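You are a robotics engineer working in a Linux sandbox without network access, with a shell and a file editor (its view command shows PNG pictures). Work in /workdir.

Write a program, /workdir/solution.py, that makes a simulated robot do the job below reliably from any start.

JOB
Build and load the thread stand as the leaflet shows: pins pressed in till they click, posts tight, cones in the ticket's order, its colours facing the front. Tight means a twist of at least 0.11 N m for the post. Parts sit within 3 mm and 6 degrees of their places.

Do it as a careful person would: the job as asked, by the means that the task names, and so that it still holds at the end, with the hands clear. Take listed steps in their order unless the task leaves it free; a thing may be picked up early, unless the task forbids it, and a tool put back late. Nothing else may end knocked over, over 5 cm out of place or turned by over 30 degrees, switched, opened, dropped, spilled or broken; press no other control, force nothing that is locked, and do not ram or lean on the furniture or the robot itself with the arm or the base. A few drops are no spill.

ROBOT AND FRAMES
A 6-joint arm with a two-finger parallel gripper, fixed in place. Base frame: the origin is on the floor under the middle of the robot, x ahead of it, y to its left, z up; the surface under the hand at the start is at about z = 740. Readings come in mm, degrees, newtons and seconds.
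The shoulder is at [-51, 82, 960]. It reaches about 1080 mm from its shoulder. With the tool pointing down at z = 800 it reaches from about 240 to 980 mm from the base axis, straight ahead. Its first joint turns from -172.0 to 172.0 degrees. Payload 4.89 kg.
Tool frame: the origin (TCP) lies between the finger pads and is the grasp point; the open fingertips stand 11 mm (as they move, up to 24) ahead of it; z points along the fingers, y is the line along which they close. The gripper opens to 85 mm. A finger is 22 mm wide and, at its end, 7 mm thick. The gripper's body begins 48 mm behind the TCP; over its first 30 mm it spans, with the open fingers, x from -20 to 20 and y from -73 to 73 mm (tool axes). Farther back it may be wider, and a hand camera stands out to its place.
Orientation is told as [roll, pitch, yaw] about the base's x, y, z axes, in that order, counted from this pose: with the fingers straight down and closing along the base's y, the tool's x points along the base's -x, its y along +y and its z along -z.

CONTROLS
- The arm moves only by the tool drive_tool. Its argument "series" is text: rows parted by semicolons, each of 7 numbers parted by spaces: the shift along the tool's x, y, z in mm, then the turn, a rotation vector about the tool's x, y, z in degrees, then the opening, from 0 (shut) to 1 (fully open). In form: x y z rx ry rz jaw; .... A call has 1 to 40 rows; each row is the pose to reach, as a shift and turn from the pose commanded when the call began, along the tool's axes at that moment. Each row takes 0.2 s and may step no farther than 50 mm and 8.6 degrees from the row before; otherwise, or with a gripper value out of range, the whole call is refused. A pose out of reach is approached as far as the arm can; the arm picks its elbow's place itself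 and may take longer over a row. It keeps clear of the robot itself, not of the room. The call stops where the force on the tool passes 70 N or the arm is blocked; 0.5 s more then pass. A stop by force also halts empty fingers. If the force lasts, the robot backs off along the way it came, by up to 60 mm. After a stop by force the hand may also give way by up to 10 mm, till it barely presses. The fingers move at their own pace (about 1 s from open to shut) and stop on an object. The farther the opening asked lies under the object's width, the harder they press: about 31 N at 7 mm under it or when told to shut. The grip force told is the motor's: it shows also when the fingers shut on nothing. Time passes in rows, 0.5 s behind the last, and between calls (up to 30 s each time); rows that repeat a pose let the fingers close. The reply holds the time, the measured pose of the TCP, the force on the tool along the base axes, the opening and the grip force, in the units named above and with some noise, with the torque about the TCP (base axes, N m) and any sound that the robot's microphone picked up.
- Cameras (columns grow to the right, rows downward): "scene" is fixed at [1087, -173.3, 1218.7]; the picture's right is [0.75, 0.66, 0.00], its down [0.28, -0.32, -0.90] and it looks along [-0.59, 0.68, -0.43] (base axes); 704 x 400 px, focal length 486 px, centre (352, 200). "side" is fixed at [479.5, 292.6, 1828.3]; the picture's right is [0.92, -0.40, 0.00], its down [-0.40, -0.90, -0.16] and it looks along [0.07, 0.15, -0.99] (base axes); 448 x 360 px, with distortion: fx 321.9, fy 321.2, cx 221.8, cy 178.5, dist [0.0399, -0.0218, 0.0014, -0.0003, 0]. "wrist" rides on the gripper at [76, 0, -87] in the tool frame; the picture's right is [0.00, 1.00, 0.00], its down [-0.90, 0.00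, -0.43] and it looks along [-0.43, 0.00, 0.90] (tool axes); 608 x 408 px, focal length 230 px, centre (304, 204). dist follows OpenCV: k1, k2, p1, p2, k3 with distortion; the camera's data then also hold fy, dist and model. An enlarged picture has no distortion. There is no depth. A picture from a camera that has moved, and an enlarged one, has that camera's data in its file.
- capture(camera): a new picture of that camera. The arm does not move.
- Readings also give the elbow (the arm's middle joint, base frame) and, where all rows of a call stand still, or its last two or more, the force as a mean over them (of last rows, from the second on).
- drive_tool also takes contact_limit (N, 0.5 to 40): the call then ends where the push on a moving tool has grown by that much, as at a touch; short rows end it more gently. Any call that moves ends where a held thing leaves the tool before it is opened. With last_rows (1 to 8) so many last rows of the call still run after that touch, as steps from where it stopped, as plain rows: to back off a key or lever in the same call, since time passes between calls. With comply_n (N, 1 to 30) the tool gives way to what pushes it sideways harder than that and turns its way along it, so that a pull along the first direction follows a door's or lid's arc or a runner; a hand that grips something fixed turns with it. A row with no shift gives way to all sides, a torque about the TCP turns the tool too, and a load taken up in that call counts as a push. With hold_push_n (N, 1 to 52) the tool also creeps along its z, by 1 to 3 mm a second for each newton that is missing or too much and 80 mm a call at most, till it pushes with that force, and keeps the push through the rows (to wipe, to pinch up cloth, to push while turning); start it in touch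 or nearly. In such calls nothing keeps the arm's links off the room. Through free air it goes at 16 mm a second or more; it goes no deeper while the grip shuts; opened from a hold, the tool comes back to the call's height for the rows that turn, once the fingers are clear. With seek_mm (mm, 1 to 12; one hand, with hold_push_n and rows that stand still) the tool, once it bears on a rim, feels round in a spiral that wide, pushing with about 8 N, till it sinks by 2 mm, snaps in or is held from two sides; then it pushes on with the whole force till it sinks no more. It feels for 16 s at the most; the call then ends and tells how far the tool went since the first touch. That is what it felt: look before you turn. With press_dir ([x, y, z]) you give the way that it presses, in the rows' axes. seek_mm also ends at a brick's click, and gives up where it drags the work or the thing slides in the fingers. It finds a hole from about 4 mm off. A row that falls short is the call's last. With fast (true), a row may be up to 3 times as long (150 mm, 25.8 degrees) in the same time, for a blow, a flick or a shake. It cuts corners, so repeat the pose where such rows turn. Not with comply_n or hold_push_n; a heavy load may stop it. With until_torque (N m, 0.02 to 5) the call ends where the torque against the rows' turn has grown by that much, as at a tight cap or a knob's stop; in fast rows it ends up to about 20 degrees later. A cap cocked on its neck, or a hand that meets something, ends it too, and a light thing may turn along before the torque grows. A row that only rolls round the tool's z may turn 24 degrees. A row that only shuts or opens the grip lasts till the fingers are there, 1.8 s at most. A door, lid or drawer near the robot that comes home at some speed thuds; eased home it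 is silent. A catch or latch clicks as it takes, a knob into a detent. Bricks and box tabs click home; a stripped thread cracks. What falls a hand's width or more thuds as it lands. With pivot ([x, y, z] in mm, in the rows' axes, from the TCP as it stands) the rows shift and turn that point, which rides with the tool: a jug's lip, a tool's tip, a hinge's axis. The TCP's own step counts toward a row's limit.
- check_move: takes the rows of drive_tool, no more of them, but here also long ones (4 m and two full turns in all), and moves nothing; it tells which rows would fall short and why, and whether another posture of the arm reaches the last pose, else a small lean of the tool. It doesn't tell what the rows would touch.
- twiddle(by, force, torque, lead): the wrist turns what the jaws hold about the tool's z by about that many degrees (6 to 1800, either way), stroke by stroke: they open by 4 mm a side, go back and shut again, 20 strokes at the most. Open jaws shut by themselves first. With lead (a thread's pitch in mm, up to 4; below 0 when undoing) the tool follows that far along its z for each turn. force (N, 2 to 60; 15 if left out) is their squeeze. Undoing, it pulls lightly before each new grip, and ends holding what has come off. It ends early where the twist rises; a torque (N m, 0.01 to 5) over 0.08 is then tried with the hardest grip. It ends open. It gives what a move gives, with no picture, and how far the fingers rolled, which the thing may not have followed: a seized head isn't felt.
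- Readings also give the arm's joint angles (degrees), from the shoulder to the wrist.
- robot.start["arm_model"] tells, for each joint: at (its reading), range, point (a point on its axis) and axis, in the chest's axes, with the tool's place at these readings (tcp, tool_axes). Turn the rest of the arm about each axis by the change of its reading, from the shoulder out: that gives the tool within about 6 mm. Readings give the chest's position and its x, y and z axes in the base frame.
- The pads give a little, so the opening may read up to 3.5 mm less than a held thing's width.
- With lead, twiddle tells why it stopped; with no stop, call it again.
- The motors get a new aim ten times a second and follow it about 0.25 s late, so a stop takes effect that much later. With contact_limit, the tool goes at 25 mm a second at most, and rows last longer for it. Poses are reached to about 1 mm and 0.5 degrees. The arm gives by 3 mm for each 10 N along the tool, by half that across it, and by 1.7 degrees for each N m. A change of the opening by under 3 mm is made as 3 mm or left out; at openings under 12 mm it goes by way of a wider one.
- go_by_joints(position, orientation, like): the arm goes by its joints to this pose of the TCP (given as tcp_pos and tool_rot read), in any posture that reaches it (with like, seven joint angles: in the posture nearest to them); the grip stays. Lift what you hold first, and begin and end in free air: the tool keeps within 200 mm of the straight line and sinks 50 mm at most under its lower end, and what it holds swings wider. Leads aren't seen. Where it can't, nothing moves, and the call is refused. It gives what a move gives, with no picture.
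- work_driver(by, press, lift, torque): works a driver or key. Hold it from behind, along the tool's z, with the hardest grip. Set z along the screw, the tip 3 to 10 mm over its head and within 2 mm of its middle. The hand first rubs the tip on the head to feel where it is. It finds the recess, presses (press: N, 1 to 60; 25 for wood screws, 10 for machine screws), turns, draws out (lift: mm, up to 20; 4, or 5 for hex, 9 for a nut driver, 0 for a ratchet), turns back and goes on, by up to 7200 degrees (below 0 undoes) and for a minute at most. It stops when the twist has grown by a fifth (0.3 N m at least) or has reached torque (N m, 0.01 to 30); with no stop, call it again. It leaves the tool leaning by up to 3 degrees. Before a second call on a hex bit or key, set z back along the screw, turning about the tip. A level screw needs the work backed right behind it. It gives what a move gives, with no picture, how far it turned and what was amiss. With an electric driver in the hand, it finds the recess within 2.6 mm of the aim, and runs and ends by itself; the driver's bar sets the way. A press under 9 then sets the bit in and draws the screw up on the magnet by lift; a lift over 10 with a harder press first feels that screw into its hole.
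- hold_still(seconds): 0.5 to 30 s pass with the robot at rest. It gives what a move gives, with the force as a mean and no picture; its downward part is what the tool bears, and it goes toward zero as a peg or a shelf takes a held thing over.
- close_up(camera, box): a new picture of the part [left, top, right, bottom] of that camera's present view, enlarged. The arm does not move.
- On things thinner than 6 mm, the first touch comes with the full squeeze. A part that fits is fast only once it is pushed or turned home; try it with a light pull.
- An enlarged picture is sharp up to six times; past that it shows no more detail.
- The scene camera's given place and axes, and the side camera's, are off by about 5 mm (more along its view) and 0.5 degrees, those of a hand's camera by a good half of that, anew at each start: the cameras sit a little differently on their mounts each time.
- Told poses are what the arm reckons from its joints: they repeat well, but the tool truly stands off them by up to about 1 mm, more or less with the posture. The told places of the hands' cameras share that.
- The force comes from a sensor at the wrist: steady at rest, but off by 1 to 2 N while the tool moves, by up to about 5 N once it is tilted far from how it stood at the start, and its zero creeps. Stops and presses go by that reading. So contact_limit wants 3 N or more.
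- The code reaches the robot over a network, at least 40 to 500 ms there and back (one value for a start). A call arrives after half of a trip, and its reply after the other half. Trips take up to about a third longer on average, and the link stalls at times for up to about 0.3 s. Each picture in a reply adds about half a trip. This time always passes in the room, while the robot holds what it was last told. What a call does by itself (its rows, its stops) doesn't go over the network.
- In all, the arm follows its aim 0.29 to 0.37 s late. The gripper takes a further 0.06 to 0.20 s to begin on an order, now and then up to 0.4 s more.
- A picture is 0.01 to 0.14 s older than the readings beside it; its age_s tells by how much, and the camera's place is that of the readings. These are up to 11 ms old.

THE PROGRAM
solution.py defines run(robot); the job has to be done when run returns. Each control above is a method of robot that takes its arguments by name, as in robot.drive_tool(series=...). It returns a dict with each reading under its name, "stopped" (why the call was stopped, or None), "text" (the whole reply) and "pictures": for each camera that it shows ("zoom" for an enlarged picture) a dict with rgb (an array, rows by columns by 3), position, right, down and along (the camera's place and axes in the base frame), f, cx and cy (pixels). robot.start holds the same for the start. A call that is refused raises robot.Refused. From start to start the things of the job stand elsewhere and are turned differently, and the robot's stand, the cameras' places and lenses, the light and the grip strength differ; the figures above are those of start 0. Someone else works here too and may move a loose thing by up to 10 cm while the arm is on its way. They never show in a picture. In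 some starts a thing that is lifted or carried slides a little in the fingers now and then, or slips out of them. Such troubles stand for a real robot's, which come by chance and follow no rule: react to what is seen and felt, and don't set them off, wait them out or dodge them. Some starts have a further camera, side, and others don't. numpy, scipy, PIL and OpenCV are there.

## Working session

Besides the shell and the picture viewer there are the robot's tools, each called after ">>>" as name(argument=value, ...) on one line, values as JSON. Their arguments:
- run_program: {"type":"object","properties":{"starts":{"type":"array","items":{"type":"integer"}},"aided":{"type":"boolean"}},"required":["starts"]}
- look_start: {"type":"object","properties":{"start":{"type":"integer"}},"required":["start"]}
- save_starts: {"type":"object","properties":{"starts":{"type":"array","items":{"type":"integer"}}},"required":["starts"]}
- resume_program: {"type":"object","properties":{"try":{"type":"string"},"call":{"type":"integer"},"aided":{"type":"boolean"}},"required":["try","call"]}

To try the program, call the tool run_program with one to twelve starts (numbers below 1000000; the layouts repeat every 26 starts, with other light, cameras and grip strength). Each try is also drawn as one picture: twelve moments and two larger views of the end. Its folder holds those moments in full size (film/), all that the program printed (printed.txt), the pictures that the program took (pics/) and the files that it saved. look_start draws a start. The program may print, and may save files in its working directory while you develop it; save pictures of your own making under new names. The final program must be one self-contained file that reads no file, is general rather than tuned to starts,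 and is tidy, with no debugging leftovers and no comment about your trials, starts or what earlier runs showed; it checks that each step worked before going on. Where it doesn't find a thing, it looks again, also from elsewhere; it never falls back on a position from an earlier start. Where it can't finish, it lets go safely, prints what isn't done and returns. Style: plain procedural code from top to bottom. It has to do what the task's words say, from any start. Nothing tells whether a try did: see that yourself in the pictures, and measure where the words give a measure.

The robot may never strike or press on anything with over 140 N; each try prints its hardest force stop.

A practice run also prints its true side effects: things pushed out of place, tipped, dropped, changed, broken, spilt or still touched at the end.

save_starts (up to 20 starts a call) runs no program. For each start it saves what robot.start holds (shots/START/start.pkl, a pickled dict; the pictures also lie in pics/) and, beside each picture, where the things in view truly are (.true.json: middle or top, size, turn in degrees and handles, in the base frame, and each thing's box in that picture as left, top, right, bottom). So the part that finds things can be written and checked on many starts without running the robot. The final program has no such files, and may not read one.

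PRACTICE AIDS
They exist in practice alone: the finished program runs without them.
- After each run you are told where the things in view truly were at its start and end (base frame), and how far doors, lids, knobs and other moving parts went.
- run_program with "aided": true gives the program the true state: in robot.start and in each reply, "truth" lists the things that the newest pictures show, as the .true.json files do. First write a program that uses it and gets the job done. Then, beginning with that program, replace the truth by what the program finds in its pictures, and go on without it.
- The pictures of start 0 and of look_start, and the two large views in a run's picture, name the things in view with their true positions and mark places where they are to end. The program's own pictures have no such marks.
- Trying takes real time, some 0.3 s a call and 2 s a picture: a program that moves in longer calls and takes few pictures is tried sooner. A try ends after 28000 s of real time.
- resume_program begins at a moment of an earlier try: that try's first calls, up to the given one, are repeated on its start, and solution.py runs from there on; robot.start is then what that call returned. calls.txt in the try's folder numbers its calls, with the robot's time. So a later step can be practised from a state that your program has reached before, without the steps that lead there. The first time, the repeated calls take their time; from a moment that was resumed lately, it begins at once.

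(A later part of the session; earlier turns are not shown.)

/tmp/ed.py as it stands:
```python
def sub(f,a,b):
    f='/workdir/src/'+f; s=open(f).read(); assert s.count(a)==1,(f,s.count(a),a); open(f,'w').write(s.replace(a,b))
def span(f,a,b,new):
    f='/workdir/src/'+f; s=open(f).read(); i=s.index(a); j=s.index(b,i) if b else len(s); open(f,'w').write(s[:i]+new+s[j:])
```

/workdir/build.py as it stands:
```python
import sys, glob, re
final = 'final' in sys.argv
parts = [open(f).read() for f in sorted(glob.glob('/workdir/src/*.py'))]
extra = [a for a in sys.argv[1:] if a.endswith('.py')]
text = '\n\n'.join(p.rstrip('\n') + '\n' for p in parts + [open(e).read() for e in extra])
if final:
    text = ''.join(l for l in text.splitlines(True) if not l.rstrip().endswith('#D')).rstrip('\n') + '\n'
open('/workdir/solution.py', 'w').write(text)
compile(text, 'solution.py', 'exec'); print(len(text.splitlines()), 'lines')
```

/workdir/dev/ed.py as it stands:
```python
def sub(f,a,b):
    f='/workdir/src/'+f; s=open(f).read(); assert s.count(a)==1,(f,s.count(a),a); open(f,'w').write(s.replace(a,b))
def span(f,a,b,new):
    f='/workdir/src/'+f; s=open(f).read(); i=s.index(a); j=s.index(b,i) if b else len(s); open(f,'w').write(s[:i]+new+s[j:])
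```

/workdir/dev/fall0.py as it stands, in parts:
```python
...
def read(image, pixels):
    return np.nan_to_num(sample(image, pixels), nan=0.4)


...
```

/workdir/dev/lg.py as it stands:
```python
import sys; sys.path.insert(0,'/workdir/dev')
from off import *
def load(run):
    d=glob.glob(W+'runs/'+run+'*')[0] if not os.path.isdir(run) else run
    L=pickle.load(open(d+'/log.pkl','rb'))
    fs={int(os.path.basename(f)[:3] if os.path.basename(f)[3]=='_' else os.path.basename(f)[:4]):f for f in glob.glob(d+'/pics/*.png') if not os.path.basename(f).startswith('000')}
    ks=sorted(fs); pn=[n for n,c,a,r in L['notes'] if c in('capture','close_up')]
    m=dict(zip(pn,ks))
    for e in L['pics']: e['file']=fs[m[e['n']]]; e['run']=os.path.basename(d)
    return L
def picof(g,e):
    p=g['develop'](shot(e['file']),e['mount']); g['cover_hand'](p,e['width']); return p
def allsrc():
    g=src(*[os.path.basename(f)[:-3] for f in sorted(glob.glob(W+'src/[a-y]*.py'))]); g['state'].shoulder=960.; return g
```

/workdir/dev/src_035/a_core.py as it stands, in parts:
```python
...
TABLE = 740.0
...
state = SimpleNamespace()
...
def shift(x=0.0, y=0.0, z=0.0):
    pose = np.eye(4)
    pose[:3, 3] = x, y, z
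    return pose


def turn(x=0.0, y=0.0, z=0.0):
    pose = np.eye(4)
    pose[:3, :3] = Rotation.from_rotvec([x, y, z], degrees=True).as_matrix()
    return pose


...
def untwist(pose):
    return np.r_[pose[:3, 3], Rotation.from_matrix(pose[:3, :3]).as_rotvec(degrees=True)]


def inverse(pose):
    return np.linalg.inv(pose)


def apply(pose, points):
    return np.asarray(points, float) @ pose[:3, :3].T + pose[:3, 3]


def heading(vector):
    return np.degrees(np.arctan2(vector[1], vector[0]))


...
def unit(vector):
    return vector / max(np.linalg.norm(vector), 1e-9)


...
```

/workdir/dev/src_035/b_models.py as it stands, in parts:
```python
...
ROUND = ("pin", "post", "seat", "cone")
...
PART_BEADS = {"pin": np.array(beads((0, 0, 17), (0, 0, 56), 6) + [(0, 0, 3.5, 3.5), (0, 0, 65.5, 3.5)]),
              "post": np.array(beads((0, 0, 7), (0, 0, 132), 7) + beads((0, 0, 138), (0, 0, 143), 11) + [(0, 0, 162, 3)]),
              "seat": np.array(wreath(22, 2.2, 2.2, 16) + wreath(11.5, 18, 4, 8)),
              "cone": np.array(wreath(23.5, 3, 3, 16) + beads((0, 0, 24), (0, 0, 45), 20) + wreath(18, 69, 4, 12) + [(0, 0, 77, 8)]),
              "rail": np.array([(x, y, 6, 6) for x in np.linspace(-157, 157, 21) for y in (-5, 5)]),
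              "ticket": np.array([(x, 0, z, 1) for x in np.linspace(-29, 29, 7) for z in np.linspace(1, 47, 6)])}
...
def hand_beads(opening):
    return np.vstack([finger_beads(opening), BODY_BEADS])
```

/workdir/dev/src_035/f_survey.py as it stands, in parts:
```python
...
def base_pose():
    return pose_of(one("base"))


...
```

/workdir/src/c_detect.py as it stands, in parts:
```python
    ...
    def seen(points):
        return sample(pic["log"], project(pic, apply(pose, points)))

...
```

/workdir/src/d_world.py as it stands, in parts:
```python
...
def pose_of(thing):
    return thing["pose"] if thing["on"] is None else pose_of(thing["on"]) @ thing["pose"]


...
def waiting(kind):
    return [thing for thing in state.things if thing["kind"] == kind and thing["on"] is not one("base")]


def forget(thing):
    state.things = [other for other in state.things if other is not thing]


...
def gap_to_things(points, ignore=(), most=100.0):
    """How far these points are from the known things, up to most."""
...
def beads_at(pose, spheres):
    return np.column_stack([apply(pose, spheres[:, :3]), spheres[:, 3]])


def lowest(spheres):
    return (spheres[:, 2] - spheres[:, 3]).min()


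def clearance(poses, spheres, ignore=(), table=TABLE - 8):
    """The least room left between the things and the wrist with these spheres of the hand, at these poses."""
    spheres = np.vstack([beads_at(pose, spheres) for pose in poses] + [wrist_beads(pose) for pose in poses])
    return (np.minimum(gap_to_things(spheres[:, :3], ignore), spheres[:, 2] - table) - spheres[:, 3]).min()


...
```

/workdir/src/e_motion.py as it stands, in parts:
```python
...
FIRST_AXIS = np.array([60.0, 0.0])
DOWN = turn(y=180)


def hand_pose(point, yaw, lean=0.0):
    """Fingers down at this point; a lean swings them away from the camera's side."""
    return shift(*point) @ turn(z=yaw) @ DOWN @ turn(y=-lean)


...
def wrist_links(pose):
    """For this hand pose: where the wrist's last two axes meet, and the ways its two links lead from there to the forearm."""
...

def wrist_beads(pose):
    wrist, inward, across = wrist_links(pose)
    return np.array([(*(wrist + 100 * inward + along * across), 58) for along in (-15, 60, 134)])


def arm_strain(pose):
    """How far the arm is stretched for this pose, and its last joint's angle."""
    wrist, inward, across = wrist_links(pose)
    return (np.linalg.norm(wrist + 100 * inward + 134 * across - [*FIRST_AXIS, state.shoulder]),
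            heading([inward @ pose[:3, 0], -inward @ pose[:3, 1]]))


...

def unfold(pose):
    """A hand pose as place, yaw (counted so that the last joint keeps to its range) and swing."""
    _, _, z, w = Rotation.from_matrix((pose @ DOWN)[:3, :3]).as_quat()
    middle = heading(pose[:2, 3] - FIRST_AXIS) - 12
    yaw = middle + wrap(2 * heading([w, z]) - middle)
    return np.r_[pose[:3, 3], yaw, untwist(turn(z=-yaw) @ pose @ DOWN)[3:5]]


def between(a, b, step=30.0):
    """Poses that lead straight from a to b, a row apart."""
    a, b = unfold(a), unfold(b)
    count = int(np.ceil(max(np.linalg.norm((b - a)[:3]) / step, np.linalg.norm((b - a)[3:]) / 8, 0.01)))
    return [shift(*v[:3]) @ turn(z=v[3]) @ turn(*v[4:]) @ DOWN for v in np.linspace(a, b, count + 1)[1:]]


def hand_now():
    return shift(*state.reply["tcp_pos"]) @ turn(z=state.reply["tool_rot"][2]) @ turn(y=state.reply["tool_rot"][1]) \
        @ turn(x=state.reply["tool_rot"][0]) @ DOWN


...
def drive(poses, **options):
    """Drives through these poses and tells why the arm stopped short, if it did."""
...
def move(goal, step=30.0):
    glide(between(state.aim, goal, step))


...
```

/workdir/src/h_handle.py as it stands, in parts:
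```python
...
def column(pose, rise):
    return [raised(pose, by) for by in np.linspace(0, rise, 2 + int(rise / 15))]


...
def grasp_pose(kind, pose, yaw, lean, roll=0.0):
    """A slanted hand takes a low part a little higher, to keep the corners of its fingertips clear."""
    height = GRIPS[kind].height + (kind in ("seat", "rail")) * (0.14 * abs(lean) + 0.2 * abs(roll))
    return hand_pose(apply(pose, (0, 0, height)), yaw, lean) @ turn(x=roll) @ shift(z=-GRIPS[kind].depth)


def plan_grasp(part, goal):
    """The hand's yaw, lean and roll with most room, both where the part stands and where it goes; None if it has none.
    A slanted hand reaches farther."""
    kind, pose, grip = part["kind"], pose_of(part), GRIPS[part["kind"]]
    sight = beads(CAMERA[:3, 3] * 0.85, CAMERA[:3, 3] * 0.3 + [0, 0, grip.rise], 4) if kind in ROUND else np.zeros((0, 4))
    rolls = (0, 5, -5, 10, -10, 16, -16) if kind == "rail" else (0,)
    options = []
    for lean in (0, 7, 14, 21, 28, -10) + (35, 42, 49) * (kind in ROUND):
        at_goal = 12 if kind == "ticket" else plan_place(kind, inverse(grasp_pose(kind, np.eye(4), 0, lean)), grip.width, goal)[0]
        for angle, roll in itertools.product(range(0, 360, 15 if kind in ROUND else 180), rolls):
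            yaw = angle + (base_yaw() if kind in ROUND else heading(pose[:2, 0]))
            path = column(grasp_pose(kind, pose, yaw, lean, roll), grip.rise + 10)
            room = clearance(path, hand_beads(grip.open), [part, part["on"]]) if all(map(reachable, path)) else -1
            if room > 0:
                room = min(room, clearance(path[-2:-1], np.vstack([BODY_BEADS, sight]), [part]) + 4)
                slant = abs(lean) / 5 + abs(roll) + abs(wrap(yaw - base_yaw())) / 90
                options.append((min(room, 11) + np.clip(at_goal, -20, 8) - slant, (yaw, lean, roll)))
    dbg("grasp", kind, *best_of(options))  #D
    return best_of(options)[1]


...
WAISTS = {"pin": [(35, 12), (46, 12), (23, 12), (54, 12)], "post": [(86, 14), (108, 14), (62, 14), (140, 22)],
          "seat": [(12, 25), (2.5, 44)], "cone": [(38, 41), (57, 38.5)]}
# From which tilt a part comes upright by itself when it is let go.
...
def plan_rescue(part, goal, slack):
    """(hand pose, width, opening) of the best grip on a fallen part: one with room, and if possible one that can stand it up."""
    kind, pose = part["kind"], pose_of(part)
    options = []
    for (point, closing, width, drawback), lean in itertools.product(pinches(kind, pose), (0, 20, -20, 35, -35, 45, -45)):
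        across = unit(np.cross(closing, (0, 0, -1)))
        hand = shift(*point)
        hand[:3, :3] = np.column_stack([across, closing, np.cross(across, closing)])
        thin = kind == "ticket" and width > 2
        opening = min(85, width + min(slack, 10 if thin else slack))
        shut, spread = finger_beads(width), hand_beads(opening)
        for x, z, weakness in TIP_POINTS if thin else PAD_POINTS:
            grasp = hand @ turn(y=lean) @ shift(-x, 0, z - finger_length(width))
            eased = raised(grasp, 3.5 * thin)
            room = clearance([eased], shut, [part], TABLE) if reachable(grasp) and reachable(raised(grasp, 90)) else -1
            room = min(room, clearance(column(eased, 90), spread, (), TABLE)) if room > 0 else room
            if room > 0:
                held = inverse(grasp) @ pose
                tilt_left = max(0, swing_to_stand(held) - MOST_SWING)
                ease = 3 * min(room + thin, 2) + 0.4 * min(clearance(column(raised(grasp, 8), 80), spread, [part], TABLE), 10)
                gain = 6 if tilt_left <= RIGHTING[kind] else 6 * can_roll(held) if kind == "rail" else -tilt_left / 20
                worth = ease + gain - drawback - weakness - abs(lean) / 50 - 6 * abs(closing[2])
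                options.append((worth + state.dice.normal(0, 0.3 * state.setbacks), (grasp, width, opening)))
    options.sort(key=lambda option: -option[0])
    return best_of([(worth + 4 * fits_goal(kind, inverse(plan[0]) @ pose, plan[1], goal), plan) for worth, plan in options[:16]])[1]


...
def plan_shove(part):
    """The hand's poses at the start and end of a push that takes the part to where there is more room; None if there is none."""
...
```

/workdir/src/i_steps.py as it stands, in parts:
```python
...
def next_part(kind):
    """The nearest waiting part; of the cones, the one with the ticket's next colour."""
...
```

```bash
cd /workdir && cat > dev/mv.py <<'E'
"plans for parts moved by 50-100 mm: python3 dev/mv.py SEED N"
import sys,time,collections; sys.path.insert(0,'/workdir/dev')
from lg import *
g=allsrc(); st=g['state']; g['dbg']=lambda *a:0
globals().update({k:v for k,v in g.items() if not k.startswith('__')})
g['plan_place']=lambda *a:(8,np.eye(4))
rng=np.random.default_rng(int(sys.argv[1])); S=[]; seen=set()
for d in sorted(glob.glob(W+'runs/03[568]_*')+glob.glob(W+'runs/04[4-9]_*')+glob.glob(W+'runs/05*'),reverse=True):
    lay=int(d.split('start')[1])%26
    if lay in seen or not os.path.exists(d+'/log.pkl') or 'Done' not in open(d+'/printed.txt').read(): continue
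    seen.add(lay); L=pickle.load(open(d+'/log.pkl','rb'))
    for n,b in L.get('states',{}).items():
        k,goal,s=pickle.loads(b)
        if k in('seat','cone','rail') and not s['lost'] and not s['held'] and not s['setbacks'] and any(t['kind']==k and t['on'] is None for t in s['things']): S.append((lay,b))
res=collections.Counter()
for i in range(int(sys.argv[2])):
    lay,b=S[rng.integers(len(S))]; kind,goal,s=pickle.loads(b); vars(st).update(s); part=next_part(kind); P=part['pose']
    while True:
        a=rng.uniform(0,360); Q=shift(*turn(z=a)[:3,0]*rng.uniform(50,100))@P; B=beads_at(Q,PART_BEADS[kind])
        if (gap_to_things(B[:,:3],[part])-B[:,3]).min()>4: break
    part['pose']=Q; G=base_pose()@goal
    r='grasp' if plan_grasp(part,G) else 'rescue' if plan_rescue(part,G,16) or plan_rescue(part,G,8) else 'shove' if plan_shove(part) else 'STUCK'
    res[kind,r]+=1
    if r!='grasp': print(lay,kind,r,round(np.hypot(*(Q[:2,3]-FIRST_AXIS))),np.round(apply(inverse(base_pose()),Q[:3,3])[:2]),'gap',round((gap_to_things(B[:,:3],[part])-B[:,3]).min()),flush=True)
print(sorted(seen),dict(res))
E
(OMP_NUM_THREADS=1 timeout 570 python3 dev/mv.py 1 450 > /tmp/mv1.txt 2>&1 &) ; OMP_NUM_THREADS=1 timeout 570 python3 dev/mv.py 2 450 > /tmp/mv2.txt 2>&1; sleep 5; cat /tmp/mv1.txt /tmp/mv2.txt
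```

```text
14 rail rescue 738 [45. 62.] gap 10
20 rail rescue 620 [-139.  -83.] gap 13
22 rail rescue 820 [44. 66.] gap 8
15 rail rescue 815 [-27.  67.] gap 7
24 rail rescue 820 [24. 69.] gap 14
20 rail rescue 627 [-141.  -76.] gap 6
2 rail rescue 714 [37. 65.] gap 9
[2, 3, 4, 5, 6, 7, 8, 9, 10, 11, 12, 13, 14, 15, 16, 20, 22, 23, 24] {('rail', 'grasp'): 49, ('cone', 'grasp'): 185, ('seat', 'grasp'): 209, ('rail', 'rescue'): 7}
11 rail rescue 773 [85. 63.] gap 7
23 cone STUCK 1117 [297. 244.] gap 80
12 rail rescue 723 [68. 64.] gap 5
7 rail rescue 725 [91. 63.] gap 9
4 seat STUCK 1069 [-455.  245.] gap 96
22 rail rescue 817 [46. 63.] gap 6
2 rail rescue 717 [-68.  67.] gap 10
23 cone STUCK 1068 [206. 223.] gap 80
23 cone STUCK 1116 [283. 248.] gap 80
10 rail rescue 718 [140.  57.] gap 6
[2, 3, 4, 5, 6, 7, 8, 9, 10, 11, 12, 13, 14, 15, 16, 20, 22, 23, 24] {('rail', 'grasp'): 46, ('cone', 'grasp'): 206, ('seat', 'grasp'): 188, ('rail', 'rescue'): 6, ('cone', 'STUCK'): 3, ('seat', 'STUCK'): 1}
```

```bash
cd /workdir && cat > dev/x/reach.py <<'E'
def run(robot):
    state.robot, state.reply, state.sounds = robot, robot.start, []
    state.aim, state.opening, state.mount = hand_now(), 85.0, np.eye(4)
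    state.shoulder = robot.start["chest position"][2]
    state.things, state.held, state.lost = [], None, None
    way = turn(z=5)[:3, 0]
    for lean in (0, 56):
        def at(r): return hand_pose((*(FIRST_AXIS + r * way[:2]), 1000 if lean == 0 else 930), 5, lean)
        move(at(760))
        for want in (800, 806, 809, 812, 814, 816, 818):
            r = 700
            while arm_strain(at(r))[0] < want: r += 0.2
            t = state.reply['clock']
            try:
                drive(between(state.aim, at(r), 10) + [at(r)] * 2)
            except Trouble as e: print(e)
            print(lean, want, round(r), np.round(untwist(inverse(at(r)) @ hand_now()), 1), round(state.reply['joint angles'][3], 1), round(state.reply['clock'] - t, 1), state.reply['stopped'])
        move(at(760))
E
python3 build.py dev/x/reach.py
```

```text
2055 lines
```

>>> run_program(starts=[1], aided=true)

```text
start 1: the program ran to its end; ended at 42 s after 18 calls; force stops 0; side effects: none; picture: runs/045_start1/film.png
truly, at the start (base frame, mm): cone seat middle [134.0, 588.0, 751.0], turned -89.0 degrees; embroidery cone middle [688.0, -53.0, 783.0], turned -4.0 degrees; cone seat middle [391.0, 239.0, 751.0], turned -24.0 degrees; embroidery cone middle [774.0, 194.0, 783.0], turned 29.0 degrees; cone seat middle [190.0, 444.0, 751.0], turned -118.0 degrees; embroidery cone middle [694.0, 159.0, 783.0], turned -59.0 degrees; cone seat middle [389.0, 356.0, 751.0], turned 35.0 degrees; embroidery cone middle [825.0, 91.0, 783.0], turned -80.0 degrees; guide rail middle [646.0, 408.0, 746.0], turned -44.0 degrees; colour ticket middle [495.0, 214.0, 772.0], turned -19.0 degrees; spool pin middle [252.0, 629.0, 788.0], turned -54.0 degrees; spool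 pin middle [281.0, 588.0, 788.0], turned -54.0 degrees; spool pin middle [310.0, 548.0, 788.0], turned -54.0 degrees; spool pin middle [340.0, 507.0, 788.0], turned -54.0 degrees; post middle [309.0, 652.0, 826.0], turned -54.0 degrees; post middle [380.0, 554.0, 826.0], turned -54.0 degrees
truly, at the end (base frame, mm): cone seat middle [134.0, 588.0, 751.0], turned -89.0 degrees; embroidery cone middle [688.0, -53.0, 783.0], turned -4.0 degrees; cone seat middle [391.0, 239.0, 751.0], turned -24.0 degrees; embroidery cone middle [774.0, 194.0, 783.0], turned 29.0 degrees; cone seat middle [190.0, 444.0, 751.0], turned -118.0 degrees; embroidery cone middle [694.0, 159.0, 783.0], turned -59.0 degrees; cone seat middle [389.0, 356.0, 751.0], turned 35.0 degrees; embroidery cone middle [825.0, 91.0, 783.0], turned -80.0 degrees; guide rail middle [646.0, 408.0, 746.0], turned -44.0 degrees; colour ticket middle [495.0, 214.0, 772.0], turned -19.0 degrees; spool pin middle [252.0, 629.0, 788.0], turned -54.0 degrees; spool pin middle [281.0, 588.0, 788.0], turned -54.0 degrees; spool pin middle [310.0, 548.0, 788.0], turned -54.0 degrees; spool pin middle [340.0, 507.0, 788.0], turned -54.0 degrees; post middle [309.0, 652.0, 826.0], turned -54.0 degrees; post middle [380.0, 554.0, 826.0], turned -54.0 degrees
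0 800 859 [ 0.6  0.5 -0.1  0.   0.2 -0.2] 23.0 3.2 None
0 806 866 [-0.1 -0.1  0.1  0.   0.2 -0.2] 18.0 1.5 None
0 809 869 [ 0.2  0.9  0.1  0.   0.2 -0.2] 15.2 1.4 None
0 812 872 [ 0.2 -0.6  0.7 -0.  -0.3 -0.2] 14.5 1.5 None
0 814 874 [ 0.1  0.3  0.1  0.  -0.3  0.3] 12.0 1.4 None
0 816 876 [ 0.2  0.4 -0.2  0.  -0.3  0.3] 8.7 1.5 None
0 818 878 [ 0.1  0.2  0.4 -0.  -0.3 -0.2] 5.0 1.6 None
56 800 1067 [ 0.3 -0.7  0.4  0.   0.1 -0. ] 23.2 7.5 None
56 806 1073 [ 0.3  0.1  0.2  0.   0.1 -0. ] 18.6 1.5 None
56 809 1076 [ 0.1 -0.2  0.3  0.   0.1 -0. ] 15.9 1.5 None
56 812 1079 [-0.1 -0.3 -0.4  0.   0.1 -0. ] 13.2 1.5 None
56 814 1081 [-0.   0.5 -0.5  0.   0.1 -0. ] 10.3 1.5 None
56 816 1083 [ 0.4  0.2 -0.1  0.   0.1 -0. ] 6.0 1.5 None
56 818 1085 [ 1.1 -0.8 -1.   0.   0.1 -0. ] 2.6 1.6 None
```

```bash
cd /workdir && python3 - <<'E'
import sys; sys.path.insert(0,'dev')
from ed import *
span('e_motion.py','def wrist_beads','def unfold','''def arm_beads(pose):
    """Spheres that fill the wrist and the near half of the forearm, for this hand pose."""
    wrist, inward, across = wrist_links(pose)
    end = wrist + 100 * inward + 134 * across
    back = [*FIRST_AXIS, state.shoulder] - end
    span = np.linalg.norm(back)
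    bend = np.arccos(np.clip((span ** 2 + FOREARM ** 2 - UPPER_ARM ** 2) / (2 * span * FOREARM), -1, 1))
    forearm = np.cos(bend) * back / span + np.sin(bend) * unit(np.cross(back, np.cross((0, 0, 1), back)))
    return np.array([(*(end - along * across), 58) for along in (0, 74, 149)] + [(*(end + along * forearm), 46) for along in (70, 125, 180, 235)])


def arm_strain(pose):
    """How far the arm is stretched for this pose, and its last joint's angle."""
    wrist, inward, across = wrist_links(pose)
    return (np.linalg.norm(wrist + 100 * inward + 134 * across - [*FIRST_AXIS, state.shoulder]),
            heading([inward @ pose[:3, 0], -inward @ pose[:3, 1]]))


def reachable(pose):
    stretch, last = arm_strain(pose)
    return 260 < stretch < MOST_STRETCH and abs(last) < 155 and lowest(arm_beads(pose)) > TABLE + 15


def within_reach(pose):
    while arm_strain(pose)[0] > MOST_STRETCH + 2:
        inward = FIRST_AXIS - pose[:2, 3]
        pose = shift(*inward * 2 / np.linalg.norm(inward)) @ pose
    return pose


''')
sub('e_motion.py','''DOWN = turn(y=180)
''','''UPPER_ARM, FOREARM, MOST_STRETCH = 425.0, 392.0, 813.0
DOWN = turn(y=180)
''')
sub('d_world.py','[wrist_beads(pose) for pose in poses]','[arm_beads(pose) for pose in poses]')
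sub('d_world.py','between the things and the wrist with these spheres','between the things and the arm with these spheres')
sub('h_handle.py','(35, 42, 49) * (kind in ROUND)','(35, 42, 49, 56) * (kind in ROUND)')
sub('h_handle.py','(0, 20, -20, 35, -35, 45, -45)):','(0, 20, -20, 35, -35, 45, -45, 55, -55)):')
sub('h_handle.py','"cone": [(38, 41), (57, 38.5)]','"cone": [(38, 41), (57, 38.5), (68, 37)]')
E
grep -n wrist_beads src/* dev/*.py | grep -v final; cat > /tmp/d.py <<'E'
import sys,time; sys.path.insert(0,'/workdir/dev')
from lg import *
g=allsrc(); st=g['state']; g['dbg']=lambda *a:0
globals().update({k:v for k,v in g.items() if not k.startswith('__')})
# elbow model against the readings
L=pickle.load(open('/workdir/runs/044_start75/log.pkl','rb')); errs=[]
for n,c,a,r in L['notes'][::7]:
    st.reply=r; B=arm_beads(hand_now()); E=B[0,:3]+unit(B[4,:3]-B[3,:3])*392; d=E-r['elbow']; _,_,ac=wrist_links(hand_now()); errs.append((d@ac,np.linalg.norm(d-ac*(d@ac))))
print(np.round(np.percentile(errs,[0,50,100],axis=0),1))
for run in ('044_start75','044_start49','044_start42'):
  L=pickle.load(open(f'/workdir/runs/{run}/log.pkl','rb'))
  for n in sorted(L['states']):
    kind,goal,S=pickle.loads(L['states'][n]); vars(st).update(S)
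    if st.lost or st.held or not waiting(kind): continue
    part=next_part(kind); r=np.hypot(*(pose_of(part)[:2,3]-FIRST_AXIS))
    if r<900: continue
    plan=plan_grasp(part,base_pose()@goal); P=grasp_pose(kind,pose_of(part),*plan)
    print(run,n,kind,round(r),np.round(plan),round(arm_strain(P)[0]),np.round(gap_to_things(arm_beads(P)[:,:3])-arm_beads(P)[:,3]))
L=pickle.load(open(f'/workdir/runs/044_start49/log.pkl','rb')); kind,goal,S=pickle.loads(L['states'][max(L['states'])]); vars(st).update(S)
for xy in ((1028,490),(1029.5,491.4),(1035,497),(1040,500)):
    part=dict(st.lost,pose=shift(*xy,740)); st.things.append(part); G=base_pose()@goal
    p=plan_rescue(part,G,16); print(xy,plan_grasp(part,G),p and (np.round(unfold(p[0])),p[1])); forget(part)
E
python3 /tmp/d.py
```

```text
[[6.3 0. ]
 [6.9 0.4]
 [7.7 1. ]]
044_start75 98 pin 903 [330.   0.   0.] 797 [42. 42. 42. 54. 54. 54. 54.]
044_start75 144 post 947 [45. 14.  0.] 795 [42. 42. 42. 54. 54. 54. 54.]
044_start75 260 cone 1032 [60. 42.  0.] 800 [42. 42. 23. 54. 54. 54. 54.]
044_start75 294 cone 928 [45.  7.  0.] 795 [42. 42. 42. 54. 54. 54. 54.]
044_start75 314 rail 918 [131. -10.   0.] 809 [42. 42. 42. 54. 54. 54. 54.]
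044_start49 98 pin 904 [60.  0.  0.] 799 [42. 42. 42. 54. 54. 54. 54.]
044_start49 144 post 947 [45. 14.  0.] 796 [42. 42. 42. 54. 54. 54. 54.]
044_start49 260 cone 1032 [60. 42.  0.] 800 [42. 42. 23. 54. 54. 54. 54.]
044_start49 266 cone 1032 [60. 42.  0.] 800 [42. 42. 23. 54. 54. 54. 54.]
044_start42 289 cone 910 [45.  7.  0.] 776 [42. 42. 42. 54. 54. 54. 54.]
044_start42 327 cone 997 [390.  21.   0.] 804 [42. 42. 42. 54. 54. 54. 54.]
(1028, 490) None None
(1029.5, 491.4) None None
(1035, 497) None None
(1040, 500) None None
```

```bash
cd /workdir && cat > /tmp/b.py <<'E'
import sys,time; sys.path.insert(0,'/workdir/dev')
from lg import *
g=allsrc(); st=g['state']; g['dbg']=lambda *a:0
globals().update({k:v for k,v in g.items() if not k.startswith('__')})
L=pickle.load(open(f'/workdir/runs/044_start49/log.pkl','rb')); kind,goal,S=pickle.loads(L['states'][max(L['states'])]); vars(st).update(S)
pose=shift(1028,490,740)
for z,depth in ((50,14),(68,18)):
 for lean in (49,56,63):
  out=[]
  for yaw in (0,10,20,30,40,50,60):
    path=column(hand_pose(apply(pose,(0,0,z)),yaw,lean)@shift(z=-depth),60)
    out.append(f"{yaw}:{arm_strain(path[0])[0]:.0f}/{clearance(path,hand_beads(56)):.0f}")
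  print(z,lean,*out)
E
python3 /tmp/b.py
```

```text
50 49 0:841/-44 10:829/-59 20:821/-30 30:819/-56 40:822/-46 50:830/-18 60:843/9
50 56 0:838/-36 10:824/-51 20:816/-26 30:813/-49 40:817/-38 50:825/-9 60:839/19
50 63 0:840/-47 10:825/-42 20:816/-52 30:813/-43 40:817/-28 50:827/0 60:841/16
68 49 0:837/-43 10:824/-56 20:817/-29 30:814/-54 40:818/-45 50:826/-17 60:839/11
68 56 0:833/-34 10:819/-48 20:810/-24 30:807/-46 40:811/-35 50:820/-8 60:834/21
68 63 0:834/-35 10:818/-43 20:809/-37 30:806/-41 40:810/-28 50:821/1 60:836/29
```

```bash
cd /workdir && python3 - <<'E'
import sys; sys.path.insert(0,'dev')
from ed import *
sub('h_handle.py','(0, 20, -20, 35, -35, 45, -45, 55, -55)):','(0, 20, -20, 35, -35, 45, -45)):')
sub('h_handle.py','(57, 38.5), (68, 37)]','(57, 38.5)]')
E
python3 build.py final && python3 dev/lint.py && cp solution.py dev/final_2.py
```

```text
1969 lines
unused top ['run'] dups []
lathe unused  undefined {'profile'} shadows 
arm_beads unused  undefined {'FOREARM', 'UPPER_ARM'} shadows 
reachable unused  undefined {'MOST_STRETCH'} shadows 
within_reach unused  undefined {'MOST_STRETCH'} shadows 
call unused  undefined {'arguments'} shadows 
drive unused  undefined {'options'} shadows 
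long []
[]
```

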